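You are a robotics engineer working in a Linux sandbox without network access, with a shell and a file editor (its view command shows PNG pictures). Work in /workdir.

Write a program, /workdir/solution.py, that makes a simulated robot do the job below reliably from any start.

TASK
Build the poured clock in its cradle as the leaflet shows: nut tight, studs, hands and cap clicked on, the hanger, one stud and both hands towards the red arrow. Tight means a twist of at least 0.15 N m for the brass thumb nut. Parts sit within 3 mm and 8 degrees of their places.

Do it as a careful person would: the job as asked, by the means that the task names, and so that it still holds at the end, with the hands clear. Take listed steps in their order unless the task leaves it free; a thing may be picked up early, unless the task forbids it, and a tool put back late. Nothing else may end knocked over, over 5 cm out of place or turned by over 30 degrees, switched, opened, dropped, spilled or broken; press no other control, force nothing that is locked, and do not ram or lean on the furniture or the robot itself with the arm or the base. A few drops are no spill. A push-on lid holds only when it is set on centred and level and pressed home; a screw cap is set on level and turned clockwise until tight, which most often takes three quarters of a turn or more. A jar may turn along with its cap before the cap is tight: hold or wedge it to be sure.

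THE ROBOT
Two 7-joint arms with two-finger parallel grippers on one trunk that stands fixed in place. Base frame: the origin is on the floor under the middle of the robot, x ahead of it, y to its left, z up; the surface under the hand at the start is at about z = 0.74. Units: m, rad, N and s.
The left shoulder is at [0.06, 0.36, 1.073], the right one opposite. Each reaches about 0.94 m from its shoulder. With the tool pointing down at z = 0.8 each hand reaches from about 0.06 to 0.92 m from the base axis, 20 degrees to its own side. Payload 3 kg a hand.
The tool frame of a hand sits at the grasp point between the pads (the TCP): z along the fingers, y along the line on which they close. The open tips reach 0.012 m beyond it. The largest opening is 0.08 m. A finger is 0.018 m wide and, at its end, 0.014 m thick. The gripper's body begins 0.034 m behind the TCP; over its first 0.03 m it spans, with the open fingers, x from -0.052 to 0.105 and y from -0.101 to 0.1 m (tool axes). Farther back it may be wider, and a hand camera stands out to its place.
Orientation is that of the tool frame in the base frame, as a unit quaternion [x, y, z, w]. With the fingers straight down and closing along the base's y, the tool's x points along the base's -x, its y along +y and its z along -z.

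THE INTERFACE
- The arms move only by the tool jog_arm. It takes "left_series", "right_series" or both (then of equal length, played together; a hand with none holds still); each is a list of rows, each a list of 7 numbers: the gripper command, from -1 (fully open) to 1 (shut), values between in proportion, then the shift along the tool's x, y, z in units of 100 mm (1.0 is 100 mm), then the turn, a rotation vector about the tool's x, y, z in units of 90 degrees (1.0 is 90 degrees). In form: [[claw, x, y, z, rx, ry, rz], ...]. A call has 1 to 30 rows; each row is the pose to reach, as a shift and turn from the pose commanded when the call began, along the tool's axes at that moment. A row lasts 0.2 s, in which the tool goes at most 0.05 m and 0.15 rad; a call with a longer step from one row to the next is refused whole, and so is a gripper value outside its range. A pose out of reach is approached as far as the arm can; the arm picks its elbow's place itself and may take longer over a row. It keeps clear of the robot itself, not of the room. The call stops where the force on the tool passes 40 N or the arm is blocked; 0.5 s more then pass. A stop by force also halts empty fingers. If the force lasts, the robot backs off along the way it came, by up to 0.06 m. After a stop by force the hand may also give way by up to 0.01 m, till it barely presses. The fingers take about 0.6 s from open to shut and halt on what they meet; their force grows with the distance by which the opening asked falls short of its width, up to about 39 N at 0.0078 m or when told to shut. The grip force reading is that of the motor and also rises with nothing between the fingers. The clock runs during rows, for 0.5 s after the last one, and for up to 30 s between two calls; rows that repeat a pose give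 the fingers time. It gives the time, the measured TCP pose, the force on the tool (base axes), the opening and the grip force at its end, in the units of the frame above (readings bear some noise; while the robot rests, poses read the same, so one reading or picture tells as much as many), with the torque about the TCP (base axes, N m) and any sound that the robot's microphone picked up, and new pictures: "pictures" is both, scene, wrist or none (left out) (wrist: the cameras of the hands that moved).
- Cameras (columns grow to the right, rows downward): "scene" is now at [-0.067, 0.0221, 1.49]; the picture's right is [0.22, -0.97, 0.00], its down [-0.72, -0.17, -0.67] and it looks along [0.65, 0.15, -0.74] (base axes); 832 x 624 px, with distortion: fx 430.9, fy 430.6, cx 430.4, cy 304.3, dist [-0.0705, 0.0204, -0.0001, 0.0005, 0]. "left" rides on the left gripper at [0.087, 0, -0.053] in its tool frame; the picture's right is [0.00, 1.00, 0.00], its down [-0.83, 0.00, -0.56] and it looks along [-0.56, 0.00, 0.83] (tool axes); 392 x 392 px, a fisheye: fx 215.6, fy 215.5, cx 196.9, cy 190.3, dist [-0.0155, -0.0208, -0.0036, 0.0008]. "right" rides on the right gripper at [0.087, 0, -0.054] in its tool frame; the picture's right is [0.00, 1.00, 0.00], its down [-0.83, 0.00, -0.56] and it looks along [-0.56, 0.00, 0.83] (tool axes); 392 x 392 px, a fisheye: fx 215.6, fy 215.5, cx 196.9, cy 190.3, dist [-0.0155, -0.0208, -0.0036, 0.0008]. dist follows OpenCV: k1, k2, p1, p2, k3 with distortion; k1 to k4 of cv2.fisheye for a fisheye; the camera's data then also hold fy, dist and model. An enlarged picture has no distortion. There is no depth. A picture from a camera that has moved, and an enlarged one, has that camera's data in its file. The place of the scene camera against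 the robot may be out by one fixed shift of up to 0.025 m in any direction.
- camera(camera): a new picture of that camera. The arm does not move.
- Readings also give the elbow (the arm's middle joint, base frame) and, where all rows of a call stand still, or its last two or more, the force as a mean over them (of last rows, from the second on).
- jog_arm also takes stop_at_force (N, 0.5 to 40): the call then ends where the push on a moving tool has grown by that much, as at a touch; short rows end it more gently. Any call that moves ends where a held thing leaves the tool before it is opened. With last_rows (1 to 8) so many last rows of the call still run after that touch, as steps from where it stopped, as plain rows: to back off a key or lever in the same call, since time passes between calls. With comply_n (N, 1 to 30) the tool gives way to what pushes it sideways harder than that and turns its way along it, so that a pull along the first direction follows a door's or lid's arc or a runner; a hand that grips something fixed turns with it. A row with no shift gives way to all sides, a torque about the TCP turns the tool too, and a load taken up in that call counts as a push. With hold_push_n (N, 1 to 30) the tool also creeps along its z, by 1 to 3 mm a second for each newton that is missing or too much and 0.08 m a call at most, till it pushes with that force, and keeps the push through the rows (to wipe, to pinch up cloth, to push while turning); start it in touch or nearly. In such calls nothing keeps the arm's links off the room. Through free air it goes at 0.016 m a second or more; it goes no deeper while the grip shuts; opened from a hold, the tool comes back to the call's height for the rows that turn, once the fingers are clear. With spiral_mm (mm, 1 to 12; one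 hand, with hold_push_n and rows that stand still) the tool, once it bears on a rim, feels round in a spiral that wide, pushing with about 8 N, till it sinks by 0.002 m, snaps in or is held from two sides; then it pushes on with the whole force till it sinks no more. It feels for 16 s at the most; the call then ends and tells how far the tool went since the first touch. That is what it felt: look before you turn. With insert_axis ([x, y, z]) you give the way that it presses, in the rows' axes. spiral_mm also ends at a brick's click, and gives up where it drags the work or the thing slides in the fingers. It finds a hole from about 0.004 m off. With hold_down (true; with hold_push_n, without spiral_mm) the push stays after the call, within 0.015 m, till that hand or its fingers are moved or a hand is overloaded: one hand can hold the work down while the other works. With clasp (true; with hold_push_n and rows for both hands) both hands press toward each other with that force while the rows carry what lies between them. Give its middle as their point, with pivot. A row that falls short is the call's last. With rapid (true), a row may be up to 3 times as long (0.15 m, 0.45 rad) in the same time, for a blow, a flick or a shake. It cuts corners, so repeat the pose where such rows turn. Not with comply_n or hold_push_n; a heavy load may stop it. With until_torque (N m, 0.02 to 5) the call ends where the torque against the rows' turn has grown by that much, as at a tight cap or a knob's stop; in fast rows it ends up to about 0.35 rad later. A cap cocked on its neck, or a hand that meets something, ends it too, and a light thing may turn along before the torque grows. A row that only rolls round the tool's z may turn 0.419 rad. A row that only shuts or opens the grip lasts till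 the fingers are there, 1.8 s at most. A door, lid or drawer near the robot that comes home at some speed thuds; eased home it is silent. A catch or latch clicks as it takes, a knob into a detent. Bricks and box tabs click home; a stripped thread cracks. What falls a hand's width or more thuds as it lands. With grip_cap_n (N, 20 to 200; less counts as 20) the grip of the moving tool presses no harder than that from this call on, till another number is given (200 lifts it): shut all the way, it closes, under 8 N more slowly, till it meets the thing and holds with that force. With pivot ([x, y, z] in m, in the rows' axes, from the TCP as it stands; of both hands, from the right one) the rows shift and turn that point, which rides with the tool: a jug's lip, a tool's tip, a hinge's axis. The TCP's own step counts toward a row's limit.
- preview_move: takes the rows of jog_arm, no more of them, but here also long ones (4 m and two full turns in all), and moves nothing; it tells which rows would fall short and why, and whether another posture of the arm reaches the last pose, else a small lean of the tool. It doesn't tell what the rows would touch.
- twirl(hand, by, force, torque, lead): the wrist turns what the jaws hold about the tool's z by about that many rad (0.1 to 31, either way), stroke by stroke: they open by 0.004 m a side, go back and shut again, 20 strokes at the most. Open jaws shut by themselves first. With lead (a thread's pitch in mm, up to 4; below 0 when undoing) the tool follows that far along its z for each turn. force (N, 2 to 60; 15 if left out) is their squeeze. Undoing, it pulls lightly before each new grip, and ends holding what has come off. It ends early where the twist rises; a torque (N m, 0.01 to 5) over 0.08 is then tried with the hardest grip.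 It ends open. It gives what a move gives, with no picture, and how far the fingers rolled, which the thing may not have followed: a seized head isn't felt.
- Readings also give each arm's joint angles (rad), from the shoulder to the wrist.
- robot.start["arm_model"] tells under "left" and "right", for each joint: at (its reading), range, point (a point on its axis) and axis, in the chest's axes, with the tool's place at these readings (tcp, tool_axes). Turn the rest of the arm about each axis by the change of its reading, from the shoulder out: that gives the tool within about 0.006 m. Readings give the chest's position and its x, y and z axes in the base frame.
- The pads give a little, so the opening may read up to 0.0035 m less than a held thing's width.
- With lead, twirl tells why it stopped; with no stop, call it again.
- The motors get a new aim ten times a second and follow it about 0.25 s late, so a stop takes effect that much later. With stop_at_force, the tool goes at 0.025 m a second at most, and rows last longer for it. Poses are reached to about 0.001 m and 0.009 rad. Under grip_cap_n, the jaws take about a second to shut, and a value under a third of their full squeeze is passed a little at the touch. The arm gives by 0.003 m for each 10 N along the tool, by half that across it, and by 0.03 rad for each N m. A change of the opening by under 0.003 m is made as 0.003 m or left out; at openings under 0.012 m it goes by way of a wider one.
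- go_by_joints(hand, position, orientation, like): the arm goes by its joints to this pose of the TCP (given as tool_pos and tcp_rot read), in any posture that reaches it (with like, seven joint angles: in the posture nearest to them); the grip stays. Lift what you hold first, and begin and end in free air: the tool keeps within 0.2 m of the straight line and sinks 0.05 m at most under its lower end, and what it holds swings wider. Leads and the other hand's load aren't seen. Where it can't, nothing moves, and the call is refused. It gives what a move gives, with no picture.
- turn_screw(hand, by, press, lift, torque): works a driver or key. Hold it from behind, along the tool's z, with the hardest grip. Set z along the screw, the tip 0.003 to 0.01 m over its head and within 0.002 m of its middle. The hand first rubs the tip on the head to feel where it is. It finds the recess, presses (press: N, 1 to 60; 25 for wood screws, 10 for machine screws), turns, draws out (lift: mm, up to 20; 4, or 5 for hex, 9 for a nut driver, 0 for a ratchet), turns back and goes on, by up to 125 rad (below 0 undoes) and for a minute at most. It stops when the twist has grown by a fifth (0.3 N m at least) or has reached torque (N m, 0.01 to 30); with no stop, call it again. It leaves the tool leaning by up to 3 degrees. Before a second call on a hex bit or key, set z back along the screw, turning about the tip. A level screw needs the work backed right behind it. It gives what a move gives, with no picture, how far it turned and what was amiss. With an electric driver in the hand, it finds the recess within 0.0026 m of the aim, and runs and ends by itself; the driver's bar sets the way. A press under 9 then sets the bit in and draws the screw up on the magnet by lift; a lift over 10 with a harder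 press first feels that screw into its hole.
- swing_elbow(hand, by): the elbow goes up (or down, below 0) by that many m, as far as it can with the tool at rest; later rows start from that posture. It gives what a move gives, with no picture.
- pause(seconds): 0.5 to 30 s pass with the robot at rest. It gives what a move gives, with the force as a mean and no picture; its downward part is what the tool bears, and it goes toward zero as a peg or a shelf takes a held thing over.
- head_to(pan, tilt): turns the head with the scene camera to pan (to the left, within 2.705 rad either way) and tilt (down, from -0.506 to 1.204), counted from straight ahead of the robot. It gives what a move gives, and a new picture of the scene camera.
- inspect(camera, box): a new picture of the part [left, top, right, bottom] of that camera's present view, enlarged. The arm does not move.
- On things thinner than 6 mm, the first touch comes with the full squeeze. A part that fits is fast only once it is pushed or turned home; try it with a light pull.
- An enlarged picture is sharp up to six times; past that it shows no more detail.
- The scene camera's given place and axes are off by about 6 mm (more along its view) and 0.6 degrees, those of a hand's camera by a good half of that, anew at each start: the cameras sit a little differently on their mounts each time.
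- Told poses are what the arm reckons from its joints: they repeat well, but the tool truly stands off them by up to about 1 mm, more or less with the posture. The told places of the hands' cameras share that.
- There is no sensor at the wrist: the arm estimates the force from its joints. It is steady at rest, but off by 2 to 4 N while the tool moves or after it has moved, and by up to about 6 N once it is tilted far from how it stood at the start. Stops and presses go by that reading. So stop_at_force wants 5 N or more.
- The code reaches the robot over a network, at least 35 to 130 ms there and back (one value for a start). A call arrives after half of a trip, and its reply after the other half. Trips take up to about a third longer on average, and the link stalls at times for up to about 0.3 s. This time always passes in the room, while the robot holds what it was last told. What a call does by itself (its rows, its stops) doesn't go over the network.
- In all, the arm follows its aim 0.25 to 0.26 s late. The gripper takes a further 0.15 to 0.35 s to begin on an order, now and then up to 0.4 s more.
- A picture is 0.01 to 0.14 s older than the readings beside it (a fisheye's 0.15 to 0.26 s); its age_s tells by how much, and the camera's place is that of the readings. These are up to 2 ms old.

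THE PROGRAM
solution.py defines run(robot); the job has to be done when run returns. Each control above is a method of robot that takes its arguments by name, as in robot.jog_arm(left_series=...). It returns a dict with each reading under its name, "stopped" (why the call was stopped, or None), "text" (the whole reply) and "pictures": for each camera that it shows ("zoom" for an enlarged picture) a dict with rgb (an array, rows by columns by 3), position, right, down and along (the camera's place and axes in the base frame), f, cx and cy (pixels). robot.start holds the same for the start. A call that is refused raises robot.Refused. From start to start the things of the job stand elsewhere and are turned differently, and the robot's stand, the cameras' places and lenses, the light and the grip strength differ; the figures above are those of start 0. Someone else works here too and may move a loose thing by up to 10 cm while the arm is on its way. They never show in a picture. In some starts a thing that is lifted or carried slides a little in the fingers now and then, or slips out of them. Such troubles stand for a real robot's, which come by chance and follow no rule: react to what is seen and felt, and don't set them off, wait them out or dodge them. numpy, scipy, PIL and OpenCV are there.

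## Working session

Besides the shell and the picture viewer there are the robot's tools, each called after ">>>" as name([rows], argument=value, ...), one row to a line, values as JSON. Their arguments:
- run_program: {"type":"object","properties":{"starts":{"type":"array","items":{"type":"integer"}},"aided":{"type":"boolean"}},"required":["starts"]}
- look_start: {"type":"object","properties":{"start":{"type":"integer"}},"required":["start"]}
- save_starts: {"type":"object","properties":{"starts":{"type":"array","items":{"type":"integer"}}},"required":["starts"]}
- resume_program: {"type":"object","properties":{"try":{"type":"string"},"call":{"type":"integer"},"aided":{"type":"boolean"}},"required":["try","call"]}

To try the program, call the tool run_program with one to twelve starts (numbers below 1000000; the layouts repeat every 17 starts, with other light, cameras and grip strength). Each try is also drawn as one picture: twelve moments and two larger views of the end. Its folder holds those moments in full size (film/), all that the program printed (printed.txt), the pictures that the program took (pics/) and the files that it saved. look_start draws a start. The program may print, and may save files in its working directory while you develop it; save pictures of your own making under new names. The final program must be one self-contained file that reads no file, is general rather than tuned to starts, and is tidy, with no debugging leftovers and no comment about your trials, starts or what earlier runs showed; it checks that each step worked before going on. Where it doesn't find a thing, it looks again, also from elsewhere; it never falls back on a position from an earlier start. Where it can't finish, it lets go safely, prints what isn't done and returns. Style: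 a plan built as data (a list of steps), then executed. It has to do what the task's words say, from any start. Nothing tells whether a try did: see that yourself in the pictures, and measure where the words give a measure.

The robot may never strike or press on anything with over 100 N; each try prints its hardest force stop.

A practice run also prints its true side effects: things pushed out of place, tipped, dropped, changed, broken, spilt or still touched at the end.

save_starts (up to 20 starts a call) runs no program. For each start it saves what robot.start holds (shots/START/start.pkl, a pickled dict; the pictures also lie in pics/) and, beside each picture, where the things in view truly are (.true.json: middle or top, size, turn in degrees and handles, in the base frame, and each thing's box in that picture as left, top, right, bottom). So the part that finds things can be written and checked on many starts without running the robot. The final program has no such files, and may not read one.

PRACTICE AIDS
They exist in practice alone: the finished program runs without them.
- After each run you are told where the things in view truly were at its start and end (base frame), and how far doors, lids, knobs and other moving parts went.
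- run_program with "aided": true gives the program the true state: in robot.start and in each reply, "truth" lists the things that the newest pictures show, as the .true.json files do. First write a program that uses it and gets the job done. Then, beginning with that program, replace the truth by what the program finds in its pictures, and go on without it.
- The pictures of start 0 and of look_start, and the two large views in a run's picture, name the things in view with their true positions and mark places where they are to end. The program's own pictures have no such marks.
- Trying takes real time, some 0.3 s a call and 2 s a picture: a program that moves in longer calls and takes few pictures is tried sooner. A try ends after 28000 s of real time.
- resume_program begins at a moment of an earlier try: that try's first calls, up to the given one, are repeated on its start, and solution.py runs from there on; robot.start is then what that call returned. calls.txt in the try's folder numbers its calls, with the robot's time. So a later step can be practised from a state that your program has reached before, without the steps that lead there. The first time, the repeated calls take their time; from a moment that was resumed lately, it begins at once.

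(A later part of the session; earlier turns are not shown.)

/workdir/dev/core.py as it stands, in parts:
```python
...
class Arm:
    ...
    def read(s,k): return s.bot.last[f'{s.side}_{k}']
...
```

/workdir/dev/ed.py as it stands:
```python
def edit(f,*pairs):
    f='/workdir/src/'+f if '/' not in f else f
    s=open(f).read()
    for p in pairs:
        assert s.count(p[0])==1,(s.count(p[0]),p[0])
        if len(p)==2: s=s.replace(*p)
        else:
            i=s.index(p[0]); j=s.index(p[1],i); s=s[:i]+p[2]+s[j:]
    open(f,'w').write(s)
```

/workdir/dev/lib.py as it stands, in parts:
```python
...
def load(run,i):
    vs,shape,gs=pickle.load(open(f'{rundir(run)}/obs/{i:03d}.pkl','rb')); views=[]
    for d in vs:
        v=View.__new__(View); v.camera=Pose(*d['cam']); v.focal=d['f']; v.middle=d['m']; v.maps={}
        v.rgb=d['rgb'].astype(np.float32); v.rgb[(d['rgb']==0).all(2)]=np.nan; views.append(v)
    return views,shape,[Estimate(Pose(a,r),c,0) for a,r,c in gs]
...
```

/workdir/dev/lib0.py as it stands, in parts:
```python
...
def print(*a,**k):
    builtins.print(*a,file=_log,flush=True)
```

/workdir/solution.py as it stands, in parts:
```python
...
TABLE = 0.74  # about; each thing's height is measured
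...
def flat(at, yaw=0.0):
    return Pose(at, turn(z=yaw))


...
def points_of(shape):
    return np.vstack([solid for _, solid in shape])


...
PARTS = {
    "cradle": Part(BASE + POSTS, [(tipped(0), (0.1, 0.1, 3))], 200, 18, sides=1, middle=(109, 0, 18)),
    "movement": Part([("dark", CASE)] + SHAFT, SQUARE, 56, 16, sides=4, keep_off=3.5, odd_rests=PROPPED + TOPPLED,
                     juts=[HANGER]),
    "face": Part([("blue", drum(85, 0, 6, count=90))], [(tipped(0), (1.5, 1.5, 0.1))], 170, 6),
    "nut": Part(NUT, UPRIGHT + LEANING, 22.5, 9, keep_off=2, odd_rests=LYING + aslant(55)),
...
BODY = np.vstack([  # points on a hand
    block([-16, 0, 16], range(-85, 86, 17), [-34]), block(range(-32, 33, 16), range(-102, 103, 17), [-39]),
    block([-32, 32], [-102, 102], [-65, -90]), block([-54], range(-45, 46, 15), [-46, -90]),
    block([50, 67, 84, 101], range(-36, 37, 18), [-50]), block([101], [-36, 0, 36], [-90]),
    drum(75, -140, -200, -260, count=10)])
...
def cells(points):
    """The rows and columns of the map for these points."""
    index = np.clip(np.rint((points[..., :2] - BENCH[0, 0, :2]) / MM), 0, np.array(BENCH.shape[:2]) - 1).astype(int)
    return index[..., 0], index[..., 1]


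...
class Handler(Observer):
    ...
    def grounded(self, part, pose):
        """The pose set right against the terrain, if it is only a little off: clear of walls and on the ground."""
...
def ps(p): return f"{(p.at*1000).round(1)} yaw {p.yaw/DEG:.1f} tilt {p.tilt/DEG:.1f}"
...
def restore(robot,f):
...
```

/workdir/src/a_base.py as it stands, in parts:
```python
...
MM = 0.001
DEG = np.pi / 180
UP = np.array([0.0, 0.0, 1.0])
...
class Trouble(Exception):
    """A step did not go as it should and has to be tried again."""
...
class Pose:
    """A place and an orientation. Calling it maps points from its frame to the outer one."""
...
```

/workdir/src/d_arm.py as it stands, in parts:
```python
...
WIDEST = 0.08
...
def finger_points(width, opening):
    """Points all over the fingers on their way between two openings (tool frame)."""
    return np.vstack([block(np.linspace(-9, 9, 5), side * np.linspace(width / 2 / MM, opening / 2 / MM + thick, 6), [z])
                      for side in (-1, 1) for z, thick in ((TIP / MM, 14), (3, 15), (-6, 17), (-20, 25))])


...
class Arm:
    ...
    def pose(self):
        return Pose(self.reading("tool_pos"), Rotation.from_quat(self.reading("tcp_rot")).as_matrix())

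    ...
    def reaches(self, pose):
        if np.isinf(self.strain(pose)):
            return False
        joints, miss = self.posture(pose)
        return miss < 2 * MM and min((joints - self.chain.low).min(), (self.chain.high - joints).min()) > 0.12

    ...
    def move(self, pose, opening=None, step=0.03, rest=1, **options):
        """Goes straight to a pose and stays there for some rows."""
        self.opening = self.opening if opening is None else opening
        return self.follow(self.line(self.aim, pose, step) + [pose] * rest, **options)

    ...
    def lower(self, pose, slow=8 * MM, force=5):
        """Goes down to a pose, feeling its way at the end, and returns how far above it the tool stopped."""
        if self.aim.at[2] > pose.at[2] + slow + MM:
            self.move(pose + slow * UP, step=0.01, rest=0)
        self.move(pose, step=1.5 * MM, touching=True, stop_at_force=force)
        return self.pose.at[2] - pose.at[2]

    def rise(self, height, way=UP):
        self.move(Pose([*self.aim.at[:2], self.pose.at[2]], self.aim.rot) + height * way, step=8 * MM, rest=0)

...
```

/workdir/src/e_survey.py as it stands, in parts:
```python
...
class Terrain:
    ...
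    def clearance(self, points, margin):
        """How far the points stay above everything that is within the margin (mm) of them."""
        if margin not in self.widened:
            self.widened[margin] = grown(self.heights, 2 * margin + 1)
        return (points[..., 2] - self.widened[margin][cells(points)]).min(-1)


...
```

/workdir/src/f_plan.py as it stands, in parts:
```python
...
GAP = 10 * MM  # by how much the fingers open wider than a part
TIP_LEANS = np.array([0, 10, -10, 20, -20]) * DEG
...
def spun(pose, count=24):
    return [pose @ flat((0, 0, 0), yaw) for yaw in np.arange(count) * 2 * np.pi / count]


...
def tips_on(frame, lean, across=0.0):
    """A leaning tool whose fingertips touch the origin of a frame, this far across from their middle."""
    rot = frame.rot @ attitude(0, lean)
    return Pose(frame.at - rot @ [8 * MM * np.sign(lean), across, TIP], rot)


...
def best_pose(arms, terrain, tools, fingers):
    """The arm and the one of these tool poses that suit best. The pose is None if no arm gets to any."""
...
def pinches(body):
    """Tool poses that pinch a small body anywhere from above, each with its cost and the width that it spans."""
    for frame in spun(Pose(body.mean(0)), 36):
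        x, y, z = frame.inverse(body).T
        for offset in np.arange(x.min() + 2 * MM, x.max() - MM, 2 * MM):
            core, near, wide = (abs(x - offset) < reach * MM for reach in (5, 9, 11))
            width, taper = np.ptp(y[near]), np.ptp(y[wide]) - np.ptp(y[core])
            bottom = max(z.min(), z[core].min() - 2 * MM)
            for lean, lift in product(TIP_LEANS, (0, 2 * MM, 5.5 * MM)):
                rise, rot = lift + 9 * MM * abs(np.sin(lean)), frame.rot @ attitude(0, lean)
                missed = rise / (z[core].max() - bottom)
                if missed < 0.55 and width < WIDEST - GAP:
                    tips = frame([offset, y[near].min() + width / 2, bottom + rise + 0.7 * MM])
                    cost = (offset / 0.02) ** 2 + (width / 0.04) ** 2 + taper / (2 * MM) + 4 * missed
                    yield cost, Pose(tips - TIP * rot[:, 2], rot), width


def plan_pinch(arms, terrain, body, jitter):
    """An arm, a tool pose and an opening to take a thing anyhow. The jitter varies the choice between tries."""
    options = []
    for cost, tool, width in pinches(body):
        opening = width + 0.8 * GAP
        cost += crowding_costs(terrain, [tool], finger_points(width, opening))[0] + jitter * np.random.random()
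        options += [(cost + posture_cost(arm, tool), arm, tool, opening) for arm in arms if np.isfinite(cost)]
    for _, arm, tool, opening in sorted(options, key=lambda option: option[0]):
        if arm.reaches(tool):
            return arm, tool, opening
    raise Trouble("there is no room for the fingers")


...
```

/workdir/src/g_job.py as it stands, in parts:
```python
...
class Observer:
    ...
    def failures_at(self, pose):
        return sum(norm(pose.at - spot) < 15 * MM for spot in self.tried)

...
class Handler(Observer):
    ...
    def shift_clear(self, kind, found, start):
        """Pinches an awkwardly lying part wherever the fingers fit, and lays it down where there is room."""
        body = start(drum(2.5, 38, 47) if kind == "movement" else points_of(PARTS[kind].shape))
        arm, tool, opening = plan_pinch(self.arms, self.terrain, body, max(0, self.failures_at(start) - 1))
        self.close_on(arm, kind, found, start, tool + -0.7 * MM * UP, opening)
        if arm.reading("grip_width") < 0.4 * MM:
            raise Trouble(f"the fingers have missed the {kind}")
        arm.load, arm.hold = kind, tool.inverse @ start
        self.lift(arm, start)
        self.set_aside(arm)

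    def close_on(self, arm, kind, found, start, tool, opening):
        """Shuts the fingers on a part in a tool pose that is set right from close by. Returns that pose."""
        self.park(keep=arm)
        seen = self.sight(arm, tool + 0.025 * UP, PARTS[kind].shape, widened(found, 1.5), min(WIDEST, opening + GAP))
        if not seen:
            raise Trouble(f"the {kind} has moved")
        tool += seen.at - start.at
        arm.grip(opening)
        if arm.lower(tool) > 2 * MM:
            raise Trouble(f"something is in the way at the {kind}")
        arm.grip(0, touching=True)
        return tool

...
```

```bash
cd /workdir; cat src/e_survey.py; cat dev/hook.py
```

```text
# ---------------------------------------------------------------- the bench from afar

BOARD = TABLE + 9 * MM
BENCH = np.dstack([*np.mgrid[310:1050, -660:700] * MM, np.full((740, 1360), BOARD)])  # a map with cells of 1 mm


def cells(points):
    """The rows and columns of the map for these points."""
    index = np.clip(np.rint((points[..., :2] - BENCH[0, 0, :2]) / MM), 0, np.array(BENCH.shape[:2]) - 1).astype(int)
    return index[..., 0], index[..., 1]


def opened(mask, size):
    return cv2.morphologyEx(mask.astype(np.uint8), cv2.MORPH_OPEN, np.ones((size, size), np.uint8)) > 0


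def closed(mask, size):
    return ~opened(~mask, size)


def grown(values, size):
    return cv2.dilate(values * np.float32(1), np.ones((size, size), np.uint8)).astype(values.dtype)


def hull(places):
    """The mask of the convex hull of these cells, given as rows and columns."""
    outline = cv2.convexHull(np.int32(places[:, ::-1]))
    return cv2.fillConvexPoly(np.zeros(BENCH.shape[:2], np.uint8), outline, 1) > 0


def hulls(mask, least):
    """The convex hulls of those patches of a mask that cover at least this many cells."""
    contours, _ = cv2.findContours(mask.astype(np.uint8), cv2.RETR_EXTERNAL, cv2.CHAIN_APPROX_SIMPLE)
    filled = np.zeros(mask.shape, np.uint8)
    for contour in contours:
        if cv2.contourArea(contour) >= least:
            cv2.fillConvexPoly(filled, cv2.convexHull(contour), 1)
    return filled > 0


def spots(mask, radius):
    """The middles of the patches of a mask that are about this large or larger, the fullest first."""
    smooth = cv2.blur(cv2.blur(mask.astype(np.float32), (radius * 3 // 2 | 1,) * 2), (radius * 3 // 2 | 1,) * 2)
    tops = (smooth > 0.55) & (smooth >= grown(smooth, 3 * radius | 1) - 0.02)
    middles = np.rint(cv2.connectedComponentsWithStats(tops.astype(np.uint8))[3][1:]).astype(int)
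    return [BENCH[row, column] for column, row in sorted(middles, key=lambda middle: -smooth[middle[1], middle[0]])]


def share(mask, points):
    return mask[cells(points)].mean()


class Terrain:
    """The height of whatever stands on each cell of the bench."""

    def __init__(self, heights, solids=()):
        self.heights, self.widened = heights.astype(np.float32), {}
        for solid in solids:
            self.heights = np.maximum(self.heights, hull(np.transpose(cells(solid))) * np.float32(solid[:, 2].max()))

    def clearance(self, points, margin):
        """How far the points stay above everything that is within the margin (mm) of them."""
        if margin not in self.widened:
            self.widened[margin] = grown(self.heights, 2 * margin + 1)
        return (points[..., 2] - self.widened[margin][cells(points)]).min(-1)


class Survey:
    """Where things lie, roughly, from views that one camera took from one place."""

    def __init__(self, views):
        self.eye = views[0].camera.at
        rgb = np.fmax.reduce([view.sample(BENCH) for view in views])
        warmth = rgb[..., 0] / rgb[..., 2]
        tint = np.nanpercentile(warmth[::4, ::4], 25)
        grey = abs(warmth / tint - 1) < 0.05
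        glaring = rgb.min(2) > 232
        rgb /= np.median(rgb[grey][::16], axis=0)  # the table's own colour becomes 1
        white = glaring | (rgb.min(2) > 1.15) & (abs(warmth / tint - 1.17) < 0.12)
        leaflet = np.maximum.accumulate(hulls(closed(white, 7) & (BENCH[..., 0] > 0.7), 6000), axis=0)
        self.bench = hull(np.argwhere(hulls(opened(grey, 15), 20000))) & ~leaflet
        r, g, b = cv2.split(np.where(self.bench[..., None], rgb, 1))
        red, gold = g < 0.45 * r, closed((b < 0.5 * g) & (r > 0.85 * g), 5)
        yellow = gold & (g > 0.85) & (b < 0.36 * g)
        brown = opened((b < 0.55 * r) & ~gold & ~red, 7)
        base, neutral = hulls(brown, 12000), abs(b / r - 1) < 0.3
        black, dusky = (hulls(opened(neutral & (np.maximum(r, b) < shade), 15), 1500) for shade in (0.42, 0.52))
        self.blue = hulls(closed(b > 1.2 * r, 5), 12000)
        boards = hulls(opened((b < 0.78 * r) & ~gold & ~red & ~base, 15), 6000)
        self.tops = np.where(hulls(closed(brown | self.blue, 9), 12000), 18, 9 * boards) * MM  # what bears a thing
        on_face = self.blue & ~grown(red, 5) & opened((b < 1.1 * r) | (b < 0.7 * g), 3)
        brass = closed(gold | on_face | (b < 0.65 * g) & (r > 0.85 * g) & (self.tops == 0), 7) & ~black
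        self.ground = TABLE + np.maximum(9 * MM * self.standing(boards, -9 * MM), 1.6 * MM * leaflet.cumsum(0))
        self.ground[self.standing(brown & boards, 10 * MM)] = BOARD + 10 * MM
        self.things = {kind: [] for kind in PARTS}
        for spot in spots(self.blue, 75):
            self.add("face", spot, TABLE + 42 * MM)
        for spot in spots(black, 28) or spots(dusky, 28):
            self.add("movement", spot)
            if share(self.blue, drum(40, 0) + spot):  # it may lean on the face
                self.add("movement", spot, TABLE + 36 * MM)
        for spot in spots(closed(red, 5), 5):
            if self.blue[cells(spot)] or not any(self.add_cradle(board, spot) for board in spots(base, 90)):
                self.add("cap", spot)
        for spot in spots(brass, 6):
            if share(yellow, drum(4, 0) + spot) < 0.5:
                large = share(brass, block(range(-12, 13), range(-12, 13), [0]) + spot) > 0.5
                self.add("nut" if large else "stud", spot)
        self.add_pointers("white hand", white | on_face & (b > 1.1))
        self.add_pointers("yellow hand", brass & grown(yellow, 7))
        if not self.things["yellow hand"]:
            self.add_pointers("yellow hand", brass & grown(yellow, 81))

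    def lifted(self, spot, height):
        """Where a thing is that shows at this spot of the map, if it is at this height."""
        return self.eye + (spot - self.eye) * (self.eye[2] - height) / (self.eye[2] - BOARD)

    def standing(self, mask, rise):
        """The footprint of slabs that show as this mask and reach this far up or down from the map."""
        return mask & mask[cells(self.eye + (BENCH - self.eye) / (1 - rise / (self.eye[2] - BOARD)))]

    def add(self, kind, spot, height=None, yaw=0.0, over=None):
        """Notes a thing whose middle shows at a spot. It is borne by what shows there, or at another spot.

        What shows just beyond the face may be on its rim or behind it, and is noted in both places.
        """
        part, heights = PARTS[kind], [height]
        if height is None:
            above, over = part.foot + part.middle[2], spot if over is None else over
            behind, under = cells(over), cells(self.lifted(over, BOARD + above))
            heights = [] if self.blue[behind] else [above + TABLE + self.tops[under]]
            heights += [above + TABLE + 52 * MM] if self.blue[behind] or self.blue[under] else []
        self.things[kind] += [flat(self.lifted(spot, height), yaw) @ Pose(-part.middle) for height in heights]

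    def add_cradle(self, board, red):
        """Tells whether a red spot is the arrow on the cradle's board, and notes the cradle if so."""
        offset = (self.lifted(red, TABLE + 18 * MM) - self.lifted(board, TABLE + 9 * MM))[:2]
        is_arrow = abs(norm(offset) - 94 * MM) < 14 * MM
        if is_arrow:
            self.add("cradle", red, TABLE + 18 * MM, bearing(offset))
        return is_arrow

    def add_pointers(self, kind, mask):
        """Notes the long, thin patches of a mask as clock hands. They are thickest at the hub."""
        _, labels, sizes, _ = cv2.connectedComponentsWithStats(closed(mask, 5).astype(np.uint8))
        outside = grown(np.pad(~self.bench, 1, constant_values=True), 5)[1:-1, 1:-1]
        for label in set(np.flatnonzero((sizes[:, 4] > 80) & (sizes[:, 4] < 1400))) - set(labels[outside]):
            points = BENCH[labels == label]
            axis = main_axis(points)
            along = (points - points.mean(0)) @ axis
            if 30 * MM < np.ptp(along) < 90 * MM and len(points) * MM ** 2 < 0.4 * np.ptp(along) ** 2:
                self.add(kind, points.mean(0) + (along.min() + 8 * MM) * axis, yaw=bearing(axis), over=points.mean(0))


class Head:
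    """The head camera. Things that a hand has measured teach it where it really is."""

    DOUBT = np.r_[[16 * MM] * 3, [0.6 * DEG] * 3]
    HALVES = [block([270, 1000], sides, [TABLE / MM]) for sides in ((-20, 690), (-640, 70))]

    def __init__(self, rig):
        self.rig, self.lessons = rig, {}
        self.optics = rig.call("head_to", pan=0.0, tilt=0.8)["pictures"]["scene"]
        self.told = self.camera = View(self.optics).camera

    def look(self, points):
        view = self.rig.zoom("scene", self.optics, self.camera.inverse(points))
        view.camera = self.camera
        return view

    def refresh(self):
        self.views = [self.look(half) for half in self.HALVES]
        self.survey = Survey(self.views)

    def learn(self, kind, seen, true):
        """Corrects the camera's place by a thing that was seen in one pose and measured in another."""
        middle, spread = PARTS[kind].middle, 4 * MM if kind == "movement" else 1.5 * MM
        ray = self.camera.inverse(seen(middle))
        self.lessons[kind] = ray / norm(ray) / spread, true(middle)

        def misses(change):
            camera = nudged(self.told, change * self.DOUBT)
            return np.concatenate([change, *(np.cross(ray, camera.inverse(at)) for ray, at in self.lessons.values())])

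        self.camera = nudged(self.told, least_squares(misses, np.zeros(6), loss="soft_l1", f_scale=2).x * self.DOUBT)
        for view in self.views:
            view.camera = self.camera
        self.survey = Survey(self.views)


# ---- dev only
import pickle, builtins, time, traceback, os, io, sys, copy
np.set_printoptions(precision=4, suppress=True, linewidth=250)
_log=open('log.txt','w'); os.makedirs('obs',exist_ok=True)
D=dict(calls=0,obs=0,quiet=0,truth={},t0=time.time(),views=[])
def log(*a): builtins.print(*a,file=_log,flush=True)
def print(*a): builtins.print(*a); log('>>>',*a)
def ps(p): return f"{(p.at*1000).round(1)} yaw {p.yaw/DEG:.1f} tilt {p.tilt/DEG:.1f}"
def ts(p): return f"{(p.at*1000).round(1)} hd {wrap(bearing(p.rot[:,1])-np.pi/2)/DEG:.0f} ln {np.arcsin(p.rot[2,0])/DEG:.0f} rl {np.arcsin(p.rot[2,1])/DEG:.0f}"
def who():
    f=sys._getframe(2); out=[]
    while f:
        n=f.f_code.co_name
        if n not in ('follow','call','zoom','wrapped','run','carry_out','<module>','_','<lambda>','<listcomp>','<genexpr>','move') and f.f_code.co_filename==who.__code__.co_filename: out.append(n)
        f=f.f_back
    return '<'.join(out[:2])
def patch(obj,name):
    def deco(fn):
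        old=obj[name] if isinstance(obj,dict) else getattr(obj,name)
        def wrapped(*a,**k): return fn(old,*a,**k)
        if isinstance(obj,dict): obj[name]=wrapped
        else: setattr(obj,name,wrapped)
    return deco
@patch(Rig,'call')
def _(old,self,control,**k):
    D['calls']+=1; r=old(self,control,**k); D['last']=r
    for t in r.get('truth') or []: D['truth'].setdefault(D['calls'],[]).append(t)
    if control not in('inspect','camera'):
        side=k.get('hand') or ('left' if 'left_series' in k else 'right'); arm=self.arms[side=='right']
        extra=(r['stopped'] or '')[:60]+' '+str(r.get('heard') or '')+(f" rolled {r.get('fingers rolled')} M{r[side+'_moment']}" if control=='twirl' else '')
        log(f"{D['calls']} {r['time']:.0f}s {who().replace('_<','')} {side[0]} {ts(arm.pose)} F{arm.force.round(0)} w{arm.reading('grip_width')*1000:.1f} {extra}"+(f" J{np.round(arm.reading('joint angles'),1)} e{arm.reading('elbow')[2]:.2f}" if 'travel' in who() or control=='go_by_joints' else ''))
        for l in r['text'].split('\n'):
            if 'out of reach' in l or 'left the' in l or 'slid' in l or 'slip' in l: log('   !!',l)
    return r
def overlay(view,shape,pose,tag):
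    im=cv2.resize(np.nan_to_num(view.rgb,nan=90).clip(0,255).astype(np.uint8),None,fx=1.5,fy=1.5,interpolation=cv2.INTER_CUBIC)
    for p in view.project(view.outline(shape,pose,6).points):
        if abs(p).max()<3000: cv2.circle(im,tuple(((p+0.5)*1.5-0.5).round().astype(int).tolist()),1,(0,255,0),-1)
    cv2.putText(im,tag,(3,20),0,0.7,(255,0,255),2); cv2.imwrite(f"obs/{D['obs']:03d}.jpg",im[...,::-1]); D['obs']+=1
def near_truth(pose):
    if not D['truth']: return ''
    T=D['truth'][max(D['truth'])]
    if max(D['truth'])<D['calls']: return ''
    T=sorted((t for t in T if 'board' not in t['name'] and 'leaf' not in t['name']),key=lambda t:norm(np.array(t['centre'])-pose.at))[:2]
    return ' || '+' '.join(f"{t['name'].split()[-2 if 'hand' in t['name'] else -1]}{(np.array(t['centre'])*1000).round().astype(int).tolist()}y{wrap((t['yaw']+90)*DEG)/DEG:.0f}t{t['tilt']}" for t in T)
def record(views,shape,first,e):
    if SAVE: pickle.dump(([dict(rgb=np.nan_to_num(v.rgb,nan=0).round().clip(0,255).astype(np.uint8),cam=(v.camera.at,v.camera.rot),f=v.focal,m=v.middle) for v in views],shape,[(g.pose.at,g.pose.rot,g.cov) for g in first]),open(f"obs/{D['obs']:03d}.pkl",'wb'))
@patch(globals(),'observe')
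def _(old,view,shape,est,**k):
    e=old(view,shape,est,**k)
    if not D['quiet']:
        log(f"   obs{D['obs']} {who().replace('_<','')} s{e.support:.2f} {ps(e.pose)} d{((e.pose.at-est.pose.at)*1000).round(1)}{near_truth(e.pose) if e.pose.at[2]>.5 else ''}"); record([view],shape,[est],e); overlay(view,shape,e.pose,f"{D['obs']} {e.support:.2f}")
    return e
@patch(globals(),'likeliest')
def _(old,views,shape,guesses):
    D['quiet']+=1
    try: e=old(views,shape,guesses)
    finally: D['quiet']-=1
    log(f"   obs{D['obs']} {who().replace('_<','')} s{e.support:.2f} {ps(e.pose)} d{((e.pose.at-guesses[0].pose.at)*1000).round(1)}{near_truth(e.pose)}"); record(views,shape,guesses,e)
    for v in views: overlay(v,shape,e.pose,f"{D['obs']} {e.support:.2f}")
    return e
@patch(View,'is_dazzled')
def _(old,*a):
    r=old(*a)
    if r: log('   dazzled')
    return r
@patch(globals(),'plan_route')
def _(old,arms,terrain,part,start,goals,leans):
    t=time.time(); r=old(arms,terrain,part,start,goals,leans)
    log(f"   route {time.time()-t:.1f}s",'none' if not r else f"{r.arm.side} cost {r.cost:.2f} mid {(r.hold(part.middle)*1000).round(1)} pick {ts(r.pick)} place {ts(r.place)}"); return r
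@patch(Head,'refresh')
def _(old,self):
    old(self); S=self.survey
    log('   survey',' '.join(f"{k[:3]}:{','.join(str((p.at[:2]*1000).round().astype(int).tolist()) for p in v)}" for k,v in S.things.items() if v).replace(', ',' '))
    im=np.nan_to_num(np.fmax.reduce([v.sample(BENCH) for v in self.views])).clip(0,255).astype(np.uint8)
    cv2.imwrite(f"obs/survey{D['calls']:04d}.jpg",im[::-1,::-1,::-1],[cv2.IMWRITE_JPEG_QUALITY,97,cv2.IMWRITE_JPEG_SAMPLING_FACTOR,cv2.IMWRITE_JPEG_SAMPLING_FACTOR_111111 if hasattr(cv2,'IMWRITE_JPEG_SAMPLING_FACTOR_111111') else cv2.IMWRITE_JPEG_SAMPLING_FACTOR_444])
    T={str(t['centre']):t for c in (D['calls']-1,D['calls']) for t in D['truth'].get(c,[])}
    pickle.dump((S.eye,list(T.values())),open(f"obs/survey{D['calls']:04d}.pkl",'wb'))
    if D.pop('dropped',0): log('   TRUE',' '.join(f"{t['name'].split()[-2 if 'hand' in t['name'] else -1]}{(np.array(t['centre'])*1000).round().astype(int).tolist()}y{wrap((t['yaw']+90)*DEG)/DEG:.0f}t{t['tilt']}" for t in T.values() if D['kind'] in t['name']))
@patch(Job,'read_skew')
def _(old,self,*a):
    r=old(self,*a); log(f"   skew {self.skew/DEG:.1f} (clock yaw {self.clock.yaw/DEG:.1f})"); return r
SEATS=[None]+[st.seats[0] for st in PLAN[1:4]]+STUD_HOLES+[st.seats[0] for st in PLAN[8:]]
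def dump(o,f):
    def enc(o):
        if isinstance(o,Seat): return ('@seat',SEATS.index(o))
        if isinstance(o,Pose): return ('@pose',o.at,o.rot)
        if isinstance(o,list): return [enc(x) for x in o]
        if isinstance(o,dict) and all(isinstance(x,Pose) for x in o.values()): return {k:enc(x) for k,x in o.items()}
        return o
    j=o; pickle.dump(dict(start=D['start'],calls=D['calls'],job={k:enc(v) for k,v in vars(j).items() if k not in('rig','arms','head','terrain')},heights=cv2.imencode('.png',((j.terrain.heights-TABLE)*10000).astype(np.uint16))[1],
        arms=[{k:enc(v) for k,v in vars(a).items() if k in('aim','doubt','samples','lens','opening','load','hold')} for a in j.arms],
        head=j.head and {k:enc(v) for k,v in vars(j.head).items() if k in('lessons','optics','told','camera')}),open(f,'wb'))
def restore(robot,f):
    s=pickle.load(open(f,'rb'))
    def dec(o):
        if isinstance(o,tuple) and o and isinstance(o[0],str): return SEATS[o[1]] if o[0]=='@seat' else Pose(o[1],o[2])
        if isinstance(o,dict) and 'rgb' not in o and 'cradle' not in o: return {k:dec(x) for k,x in o.items()}
        return [dec(x) for x in o] if isinstance(o,list) else o
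    class Fake: start=s['start']
    j=Job(Fake); j.rig.robot=robot; D['start']=s['start']; D['calls']=s['calls']
    j.rig.readings=robot.start if 'left_tool_pos' in robot.start else j.rig.call('pause',seconds=0.5)
    vars(j).update({k:dec(v) for k,v in s['job'].items()}); j.terrain=Terrain(cv2.imdecode(s['heights'],-1)[-740:]/10000+TABLE)
    for a,v in zip(j.arms,s['arms']): vars(a).update({k:dec(x) for k,x in v.items()})
    for a in j.arms:
        if norm(a.aim.at-a.pose.at)>0.004: a.take_measured(); a.opening=a.reading('grip_width')
    if s['head']: j.head=Head.__new__(Head); vars(j.head).update({k:dec(v) for k,v in s['head'].items()},rig=j.rig)
    return j
_Job=Job
@patch(Job,'carry_out')
def _(old,self,step):
    i=[s is step for s in PLAN].index(True)
    if i<FIRST or i>LAST: return True
    dump(self,f'state{i}.pkl'); log(f"=== step {i} at call {D['calls']} real {time.time()-D['t0']:.0f}s: {step.text}"); return old(self,step)
_run=run
def run(robot):
    global Job
    D['robot']=robot; D['start']=dict(robot.start)
    if RESUME: j=restore(robot,f'/workdir/runs/{RESUME}/state{FIRST}.pkl'); Job=lambda r:j
    try: _run(robot)
    except Exception: print(traceback.format_exc()[-1500:])
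    log(f"=== end at call {D['calls']} real {time.time()-D['t0']:.0f}s")
```

```bash
cd /workdir; sed -n 75,171p src/c_parts.py; ls runs/084_start439/obs | grep survey | tail -30 | head -12; grep -n "=== step" runs/084_start439/log.txt runs/084_start433/log.txt | cut -c1-110
```

```text
    """A kind of thing. The fingers take it by a body of this width and height, keeping off its lowest part.

    It stands a foot above the ground, and can be taken alike from so many sides (0: it is round).
    It is looked for in its odd rests only if none of the usual ones fits well. Juts are solids beyond its shape.
    """

    def __init__(self, shape, rests, width, height, foot=0, sides=0, keep_off=-np.inf, middle=0, odd_rests=(), juts=()):
        self.shape, self.rests, self.odd_rests, self.sides = shape, rests, odd_rests, sides
        self.bulk = np.vstack([points_of(shape), *juts])
        self.rolls = any(pose.tilt > 80 * DEG for poses, _ in rests for pose in poses)
        self.width, self.height, self.foot, self.keep_off = MM * np.array([width, height, foot, keep_off])
        self.middle = MM * np.array(middle or (0, 0, height / 2))
        self.overturn = Pose(2 * self.middle, turn(x=np.pi))
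        self.size = norm(points_of(shape), axis=1).max()


PARTS = {
    "cradle": Part(BASE + POSTS, [(tipped(0), (0.1, 0.1, 3))], 200, 18, sides=1, middle=(109, 0, 18)),
    "movement": Part([("dark", CASE)] + SHAFT, SQUARE, 56, 16, sides=4, keep_off=3.5, odd_rests=PROPPED + TOPPLED,
                     juts=[HANGER]),
    "face": Part([("blue", drum(85, 0, 6, count=90))], [(tipped(0), (1.5, 1.5, 0.1))], 170, 6),
    "nut": Part(NUT, UPRIGHT + LEANING, 22.5, 9, keep_off=2, odd_rests=LYING + aslant(55)),
    "stud": Part(STUD, UPRIGHT + LYING + ON_PIN_AND_RIM, 13, 8.7, foot=5.4, odd_rests=aslant(22, 120, 150)),
    "yellow hand": Part(pointer("yellow", 44), POINTING, 16, 4, foot=8, sides=2, keep_off=-1, odd_rests=tumbled(44)),
    "white hand": Part(pointer("white", 62.3), POINTING, 16, 4, foot=8, sides=2, keep_off=-1, odd_rests=tumbled(62)),
    "cap": Part(CAP, UPRIGHT + LYING, 13, 8.75, odd_rests=aslant(28, 58)),
}


def identify(kind, views, rough, doubt):
    """The pose of a thing whose middle is within about this doubt (mm) of where the rough pose has it."""
    part = PARTS[kind]
    middle = Pose(rough(part.middle), rough.rot) if kind != "cradle" else rough @ Pose(part.middle)

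    def fitted(rests):
        return likeliest(views, part.shape, [guess(middle @ pose @ Pose(-part.middle), (doubt, doubt, 4), turns)
                                             for poses, turns in rests for pose in poses])

    found = fitted(part.rests)
    if found.support < 0.75 and part.odd_rests:
        found = max(found, fitted(part.odd_rests), key=lambda estimate: estimate.support)
    if kind == "white hand" and min(golden(views, found.pose(block(range(10, 55), [0], [2])), 0.55)) > 0.2:
        return found._replace(support=0.0)  # the yellow one, whose outline is much the same
    if kind == "movement":
        shaft_up, shaft_down = sorted([found.pose, found.pose @ part.overturn], key=lambda pose: pose.tilt)
        pose = shaft_up if max(golden(views, shaft_up(drum(2.5, 19, 23, 27, count=6)), 0.3)) > 0.2 else shaft_down
        quarters = [pose @ flat((0, 0, 0), yaw) for yaw in np.arange(4) * 90 * DEG]
        return found._replace(pose=max(quarters, key=lambda pose: hanger_clarity(views, pose)))
    if kind == "stud" and found.pose.tilt > 165 * DEG:
        found = found._replace(pose=found.pose @ part.overturn)
    alike_both_ways = kind == "cap" or kind == "stud" and found.pose.tilt < 30 * DEG  # by the outline
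    if alike_both_ways and top_roughness(views, found.pose) > 0.05:
        return likeliest(views, part.shape, [guess(found.pose @ part.overturn, 1.5, 0.5)])
    return found


def golden(views, points, least):
    """For each view, the share of these points that look at least this much like brass or yellow."""
    return [np.mean(CUES["brass"](*cv2.split(view.sample(points[None]))) > least) for view in views]


def hanger_clarity(views, pose):
    """How clearly edges show where the hanger of a movement in this pose would have them."""
    clarity = []
    for view in views:
        outline = view.outline([("dark", HANGER), (None, CASE * [1.08, 1.08, 1])], pose, 3)
        pixels = view.project(outline.points)[:, None] + np.arange(-3, 4)[:, None] * outline.normals[:, None]
        clarity.extend(np.minimum(np.ptp(np.nan_to_num(view.contrast(outline, pixels, 1)), axis=1), 0.1))
    return np.sum(clarity) / (len(clarity) + 20)


def top_roughness(views, pose):
    """How uneven the top of a stud or cap looks, if it shows. It is plain unless it is the pin's or the hole's side."""
    views = [view for view in views if (eye := pose.inverse(view.camera.at))[2] > 0.4 * norm(eye)]
    points = np.vstack([drum(radius, 9, count=24) for radius in (1, 2, 3, 4)])
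    plane = np.c_[points[:, :2], np.ones(len(points))]
    shades = [np.nan_to_num(np.log(view.sample(pose(points)[None])[0].sum(1))) for view in views]
    return min(((shade - plane @ np.linalg.lstsq(plane, shade, rcond=None)[0]).std() for shade in shades), default=0)


def hub_shadows(views, pose):
    """How deep the shade is at the foot of a clock hand's hub, in the views that can tell. The underside is flush."""
    strip, depths = pose(block(np.arange(16, 60) / 4, np.linspace(-1.5, 1.5, 5), [3.5])).reshape(-1, 5, 3), []
    for view in views:
        eye, shades = pose.inverse(view.camera.at), view.sample(strip).mean((1, 2))
        if eye[0] > -0.15 * eye[2] and eye[2] > 0.5 * norm(eye) and shades.min() < 250:
            banks = np.minimum(np.maximum.accumulate(shades), np.maximum.accumulate(shades[::-1])[::-1])
            depths.append((1 - shades / banks).max())
    return depths


def hole_bearing(views, face):
    """The bearing of one of the four stud holes of the face."""
    rings = np.array([face(drum(HOLE_CIRCLE + offset, 6, count=720)) for offset in (-0.8, 0, 0.8)])
    quarters = [CUES["hole"](*cv2.split(view.sample(rings))).mean(0).reshape(4, -1) for view in views]
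    profile = np.nanmean(np.concatenate(quarters), axis=0)
    return face.yaw + np.argmax(sum(np.roll(profile, step) for step in range(-3, 4))) * 0.5 * DEG
survey1100.jpg
survey1100.pkl
survey1132.jpg
survey1132.pkl
survey1141.jpg
survey1141.pkl
survey1176.jpg
survey1176.pkl
survey1197.jpg
survey1197.pkl
survey1207.jpg
survey1207.pkl
runs/084_start439/log.txt:1:=== step 0 at call 0 real 0s: look over the bench
runs/084_start439/log.txt:16:=== step 1 at call 17 real 33s: movement into the nest, hanger to the arrow
runs/084_start439/log.txt:322:=== step 2 at call 318 real 513s: face over the shaft
runs/084_start439/log.txt:353:=== step 3 at call 352 real 588s: nut tight, a stud hole to the arrow
runs/084_start439/log.txt:467:=== step 4 at call 466 real 1003s: first stud clicked in
runs/084_start439/log.txt:544:=== step 5 at call 540 real 1140s: second stud clicked in
runs/084_start439/log.txt:592:=== step 6 at call 586 real 1240s: third stud clicked in
runs/084_start439/log.txt:668:=== step 7 at call 659 real 1369s: fourth stud clicked in
runs/084_start439/log.txt:712:=== step 8 at call 701 real 1440s: yellow hand clicked on, to the arrow
runs/084_start439/log.txt:817:=== step 9 at call 802 real 1629s: white hand clicked on, to the arrow
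runs/084_start439/log.txt:1150:=== step 10 at call 1172 real 2390s: cap clicked on
runs/084_start433/log.txt:1:=== step 0 at call 0 real 0s: look over the bench
runs/084_start433/log.txt:15:=== step 1 at call 16 real 31s: movement into the nest, hanger to the arrow
runs/084_start433/log.txt:86:=== step 2 at call 84 real 174s: face over the shaft
runs/084_start433/log.txt:112:=== step 3 at call 113 real 245s: nut tight, a stud hole to the arrow
runs/084_start433/log.txt:289:=== step 4 at call 294 real 814s: first stud clicked in
runs/084_start433/log.txt:403:=== step 5 at call 401 real 1039s: second stud clicked in
runs/084_start433/log.txt:489:=== step 6 at call 484 real 1207s: third stud clicked in
runs/084_start433/log.txt:624:=== step 7 at call 609 real 1475s: fourth stud clicked in
runs/084_start433/log.txt:767:=== step 8 at call 718 real 1803s: yellow hand clicked on, to the arrow
runs/084_start433/log.txt:879:=== step 9 at call 825 real 1988s: white hand clicked on, to the arrow
runs/084_start433/log.txt:985:=== step 10 at call 927 real 2160s: cap clicked on
```

```bash
cd /workdir; ls runs/084_start439/obs | grep "survey08.*jpg"; python3 -c "
import cv2,numpy as np,glob
a=sorted(glob.glob('runs/084_start439/obs/survey08*.jpg'))
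b=sorted(glob.glob('runs/084_start433/obs/survey05*.jpg'))
ims=[cv2.imread(f) for f in (a[2],b[1])]
print(a[2],b[1],ims[0].shape)
cv2.imwrite('/tmp/m.png',np.hstack([ims[0][100:600,450:1050],ims[1][100:600,400:1000]]))
"; grep -n "DROP white" -A3 runs/084_start439/log.txt | cut -c1-120; grep -n "^82[0-9] \|^83[0-9] " runs/084_start439/log.txt | cut -c1-110
```

```text
survey0806.jpg
survey0828.jpg
survey0838.jpg
survey0858.jpg
survey0868.jpg
survey0887.jpg
survey0897.jpg
runs/084_start439/obs/survey0838.jpg runs/084_start433/obs/survey0521.jpg (740, 1360, 3)
837:   DROP white hand at [ 725.6 -146.1  844.2] hd 55 ln 0 rl 0
838->>> white hand clicked on, to the arrow: the white hand was dropped
839-823 1620s let_go<recover r [ 725.5 -146.3  844.3] hd 55 ln 0 rl 0 F[ 2. -2. -1.] w36.8  
840-824 1621s rise<let_go r [ 725.8 -146.4  873.7] hd 55 ln 0 rl 0 F[ 0. -2. -2.] w36.8  
834:820 1614s grip<close_on r [ 671.7 -294.4  768.7] hd -0 ln 1 rl 0 F[ 1. -1.  2.] w14.8  
835:821 1615s rise<lift r [ 671.6 -294.7  798.2] hd -0 ln 1 rl 0 F[-0. -1. -1.] w14.8  
836:822 1618s travel<sight r [ 725.6 -146.1  844.2] hd 55 ln 0 rl 0 F[ 1. -2. -1.] w26.8   J[ 0.4  0.7 -0.1  1
839:823 1620s let_go<recover r [ 725.5 -146.3  844.3] hd 55 ln 0 rl 0 F[ 2. -2. -1.] w36.8  
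840:824 1621s rise<let_go r [ 725.8 -146.4  873.7] hd 55 ln 0 rl 0 F[ 0. -2. -2.] w36.8  
841:825 1628s travel<park r [ 340.3 -500.1 1010.4] hd -15 ln -0 rl -0 F[-0.  1.  1.] w36.8   J[-0.1 -0.7 -0.4 
842:826 1629s travel<park r [ 340.6 -500.  1010.4] hd -15 ln -0 rl -0 F[-0.  1.  1.] w36.8   J[-0.1 -0.7 -0.4 
845:829 1631s travel<examine r [ 340.6 -500.  1010.4] hd -15 ln -0 rl -0 F[-0.  1.  1.] w36.8   J[-0.1 -0.7 -0
846:830 1638s travel<examine r [ 736.6 -111.5  921.5] hd 63 ln 0 rl 0 F[ 1. -2.  1.] w79.6   J[ 0.5  0.7 -0.1 
847:831 1640s travel<examine r [757.2  13.5 907. ] hd 76 ln -0 rl 0 F[ 1. -2. -0.] w79.6   J[ 0.5  1.  -0.1  0
848:833 1642s travel<examine r [685.5 -30.8 876.8] hd 76 ln -0 rl 0 F[ 1. -2.  0.] w79.6   J[ 0.6  0.7 -0.1  1
851:835 1650s travel<park r [ 386.  -487.4  997.2] hd -7 ln -0 rl 0 F[ 3. -1.  0.] w79.6   J[ 0.  -0.6 -0.4  2
852:836 1652s travel<park r [ 340.3 -499.8 1010.6] hd -15 ln 0 rl -0 F[ 1. -1. -1.] w79.6   J[-0.1 -0.7 -0.4  
854:839 1660s travel<examine r [ 766.2 -152.1  854.8] hd 62 ln 0 rl 0 F[ 1. -2.  0.] w79.6   J[ 0.4  0.8 -0.1 
```

View /tmp/m.png

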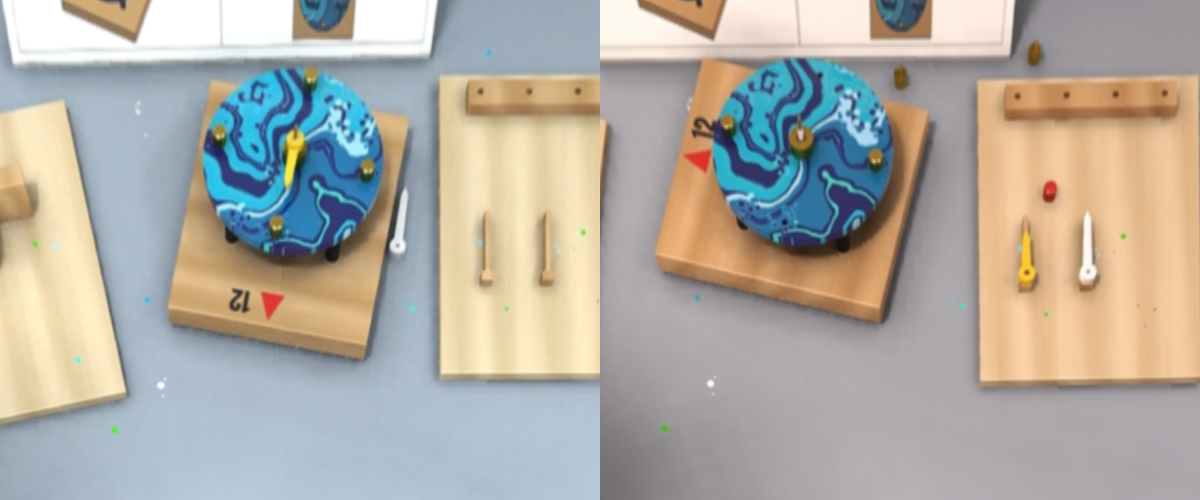

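```bash
cd /workdir/dev; cat > t60.py <<'EOF'
from ed import edit
edit('f_plan.py',
('''            for lean, lift in product(TIP_LEANS, (0, 2 * MM, 5.5 * MM)):''',
 '''            for lean, lift in product(np.arange(-40, 41, 10) * DEG, (0, 2 * MM, 5.5 * MM)):'''),
('''if missed < 0.55 and width < WIDEST - GAP:''','''if missed < 0.55 and width < 25 * MM:'''),
('''    """An arm, a tool pose and an opening to take a thing anyhow. The jitter varies the choice between tries."""''',
 '''    """An arm, a tool pose and an opening to take a thing anyhow, or None. The jitter varies the choice."""'''),
('''    for _, arm, tool, opening in sorted(options, key=lambda option: option[0]):
        if arm.reaches(tool):
            return arm, tool, opening
    raise Trouble("there is no room for the fingers")
''','''    options.sort(key=lambda option: option[0])
    return next(((arm, tool, opening) for _, arm, tool, opening in options if arm.reaches(tool)), None)


def plan_drag(arms, terrain, body):
    """An arm, a pose with its shut fingertips on top of a thing, and a shift that takes it to more open ground."""
    def openness(shift):
        is_free = terrain.clearance(body + np.linspace(0.3, 1, 5)[:, None, None] * shift, 0).min() > -2 * MM
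        room = sum(terrain.clearance(body + shift, margin) > -2 * MM for margin in range(0, 31, 5))
        return is_free, room - 20 * shift[0]

    shift = max((pose([0.03, 0, 0]) for pose in spun(Pose())), key=openness)
    top = body[body[:, 2] > body[:, 2].max() - 0.5 * MM].mean(0)
    frames = spun(Pose(top)) + spun(Pose(top + shift / 6))
    arm, tool = best_pose(arms, terrain, [tips_on(*choice) for choice in product(frames, TIP_LEANS)],
                          finger_points(0, 0))
    if not tool:
        raise Trouble("there is no room for the fingers")
    return arm, tool, shift
'''))
edit('g_job.py',
('''        """Pinches an awkwardly lying part wherever the fingers fit, and lays it down where there is room."""''',
 '''        """Pinches an awkwardly lying part wherever the fingers fit and lays it down in the open, or else drags it."""'''),
('''        arm, tool, opening = plan_pinch(self.arms, self.terrain, body, max(0, self.failures_at(start) - 1))
        self.close_on(''','''        choice = plan_pinch(self.arms, self.terrain, body, max(0, self.failures_at(start) - 1))
        if not choice:
            self.drag(kind, found, start, body)
            return
        arm, tool, opening = choice
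        self.close_on('''),
('''    def close_on(self, arm''','''    def drag(self, kind, found, start, body):
        """Draws a part away from what hems it in, under the fingertips."""
        arm, tool, shift = plan_drag(self.arms, self.terrain, body)
        tool = self.close_on(arm, kind, found, start, tool + 2 * MM * UP, 0.0)
        arm.lower(tool + -6 * MM * UP)
        arm.move(arm.pose + (shift - 0.5 * MM * UP), step=3 * MM, touching=True, stop_at_force=15)
        arm.rise(0.03)

    def close_on(self, arm'''))
EOF
python3 t60.py; cd ..; dev/mk 9 10 084_start439 9; sed -n 1,3p runs/084_start439/calls.txt; sed -n 824,830p runs/084_start439/calls.txt | cut -c1-100
```

```text
=== step 9 at call 802 real 1629s: white hand clicked on, to the arrow
1 6.8 s jog_arm
2 8.6 s jog_arm
3 8.6 s inspect
824 1621.1 s jog_arm
825 1627.7 s jog_arm
826 1628.9 s jog_arm
827 1629.0 s inspect
828 1629.0 s inspect
829 1630.7 s jog_arm
830 1637.8 s jog_arm
```

>>> resume_program(try="084_start439", call=826, aided=true)

```text
start 439: the program ran to its end; ended at 2055 s after 112 calls; force stops 0; side effects: none; picture: runs/085_start439/film.png
truly, at the start (base frame, m): clock cradle middle [0.727, -0.038, 0.763], turned 79.0 degrees; black clock movement middle [0.56, 0.28, 0.773], turned 158.0 degrees; poured clock face middle [0.734, 0.273, 0.782], turned -78.0 degrees; brass thumb nut middle [0.448, -0.242, 0.744], turned -168.0 degrees; brass hour stud middle [0.687, -0.333, 0.756], turned -61.0 degrees; short yellow hand middle [0.69, -0.235, 0.759], turned -90.0 degrees; long white hand middle [0.699, -0.295, 0.759], turned -90.0 degrees; clock hand board middle [0.728, -0.3, 0.749], turned -90.0 degrees
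truly, at the end (base frame, m): clock cradle middle [0.727, -0.038, 0.763], turned 79.0 degrees; black clock movement middle [0.734, -0.039, 0.794], turned 79.0 degrees; poured clock face middle [0.743, -0.039, 0.789], turned -103.0 degrees; brass thumb nut middle [0.743, -0.04, 0.796], turned -173.0 degrees; brass hour stud middle [0.759, 0.03, 0.794], turned -155.0 degrees; brass hour stud middle [0.812, -0.056, 0.794], turned 42.0 degrees; brass hour stud middle [0.673, -0.023, 0.794], turned 133.0 degrees; brass hour stud middle [0.726, -0.109, 0.794], turned 98.0 degrees; short yellow hand middle [0.725, -0.037, 0.805], turned 79.0 degrees; long white hand middle [0.737, -0.152, 0.742], turned 82.0 degrees
white hand clicked on, to the arrow: there is no room for the fingers
white hand clicked on, to the arrow: there is no room for the fingers
white hand clicked on, to the arrow: there is no room for the fingers
white hand clicked on, to the arrow: there is no room for the fingers
white hand clicked on, to the arrow: there is no room for the fingers
white hand clicked on, to the arrow: there is no room for the fingers
white hand clicked on, to the arrow: there is no room for the fingers
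white hand clicked on, to the arrow: there is no room for the fingers
white hand clicked on, to the arrow: there is no room for the fingers
white hand clicked on, to the arrow: there is no room for the fingers
Not done: white hand clicked on, to the arrow; cap clicked on
```

```bash
cd /workdir; dev/lg 085_start439 9 9 | head -16 | cut -c1-140; mkdir -p /tmp/w; cat > dev/t61.py <<'EOF'
import os,sys; os.chdir('/tmp/w')
exec(open('/workdir/solution.py').read())
class R: pass
s=pickle.load(open('/workdir/runs/084_start439/state9.pkl','rb'))
R.start=s['start']
j=restore(R,'/workdir/runs/084_start439/state9.pkl')
part=PARTS['white hand']
pose=flat([0.7097,-0.1488,0.7401],-8*DEG)@part.overturn
start=j.grounded(part,pose); print(ps(start), ps(j.clock))
body=start(points_of(part.shape)); T=j.terrain
top = body[body[:, 2] > body[:, 2].max() - 0.5 * MM].mean(0); print(top)
for dy in range(20,-30,-5): builtins.print(dy,[int(round((T.heights[cells(top+[dx*MM,dy*MM,0])]-TABLE)*1000)) for dx in range(-20,70,10)])
for sh in (0,3,5,8):
  for lean in (0,10,-10,20,-20,30,40):
    tools=[tips_on(f,lean*DEG) for f in spun(Pose(top+[0,-sh*MM,0]))]
    tips=np.array([t(finger_points(0,0)) for t in tools]); b=np.array([t(BODY) for t in tools])
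    a=T.clearance(tips,0)/MM; c=T.clearance(b,10)/MM
    k=np.argmax(np.minimum(a,c)); builtins.print(sh,lean,k,a[k].round(1),c[k].round(1),a.max().round(1),c.max().round(1))
EOF
python3 dev/t61.py
```

```text
=== step 9 at call 802 real 1283s: white hand clicked on, to the arrow
 survey fac:[750 -40] stu:[751 31],[804 -56],[668 -24],[720 -109] yel:[746 -42] whi:[705 -150] cap:[635 -21],[852 -406]
 obs0 fitted<identify s0.93 [709.3 -148.6 741.6] y-8.1 t1.1 d[4.3 1.7 -6.4] || white[737, -152, 742]y172t178 stud[726, -109, 794]y-172t0
 route 0.0s none
 route 1.9s none
 route 0.7s none
 route 0.7s none
 route 4.2s none
 route 8.9s none
>>> white hand clicked on, to the arrow: there is no room for the fingers
 survey fac:[749 -40] nut:[757 32] stu:[720 -109],[804 -56],[667 -23] yel:[746 -42] whi:[705 -149] cap:[634 -21],[851 -405]
 obs2 fitted<identify s0.90 [709.4 -149.4 741.4] y-8.3 t0.5 d[4.7 0.4 -6.6] || white[737, -152, 742]y172t178 stud[726, -109, 794]y-172t0
 route 0.0s none
 route 1.8s none
 route 0.6s none
 route 0.5s none
[ 709.7 -148.8  744. ] yaw -8.0 tilt 180.0 [741.  -40.9 739.8] yaw 168.9 tilt 0.0
[ 0.7097 -0.1488  0.744 ]
20 [18, 18, 18, 18, 18, 18, 18, 18, 18]
15 [18, 18, 18, 18, 18, 18, 18, 18, 18]
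10 [0, 0, 0, 18, 18, 18, 18, 18, 18]
5 [0, 0, 0, 0, 0, 18, 18, 18, 18]
0 [0, 0, 0, 0, 0, 0, 0, 0, 18]
-5 [0, 0, 0, 0, 0, 0, 0, 0, 0]
-10 [0, 0, 0, 0, 0, 0, 0, 0, 0]
-15 [0, 0, 0, 0, 0, 0, 0, 0, 0]
-20 [0, 0, 0, 0, 0, 0, 0, 0, 0]
-25 [0, 0, 0, 0, 0, 0, 0, 0, 0]
0 0 1 -13.8 -10.2 -13.8 -5.2
0 10 5 -11.6 1.0 3.8 1.0
0 -10 3 -4.8 -10.1 3.8 1.0
0 20 5 -9.5 11.8 3.7 14.1
0 -20 17 -9.5 14.1 3.7 14.1
0 30 5 -7.5 1.1 1.5 1.1
0 40 2 -14.4 -17.1 -0.4 -17.1
3 0 5 4.0 -5.2 4.0 -5.2
3 10 14 3.8 -10.1 3.8 1.0
3 -10 2 3.8 -10.1 3.8 1.0
3 20 5 -8.0 14.1 3.7 14.1
3 -20 17 -8.0 14.1 3.7 14.1
3 30 5 -5.3 1.1 3.5 1.8
3 40 2 -8.7 -17.1 -0.4 -17.1
5 0 3 -4.5 -5.2 4.0 -5.2
5 10 23 3.8 -9.5 3.8 1.0
5 -10 11 3.8 -9.5 3.8 1.0
5 20 5 -8.0 14.1 3.7 14.1
5 -20 17 -8.0 14.1 3.7 14.1
5 30 5 -5.3 1.1 3.5 2.5
5 40 2 -5.8 -17.1 3.4 -17.1
8 0 2 4.0 -5.2 4.0 -5.2
8 10 5 3.8 1.0 3.8 1.0
8 -10 17 3.8 1.0 3.8 1.0
8 20 5 3.7 17.6 3.7 19.1
8 -20 17 3.7 21.9 3.7 21.9
8 30 6 3.5 2.5 3.5 2.5
8 40 2 -2.9 -17.1 3.4 -17.1
```

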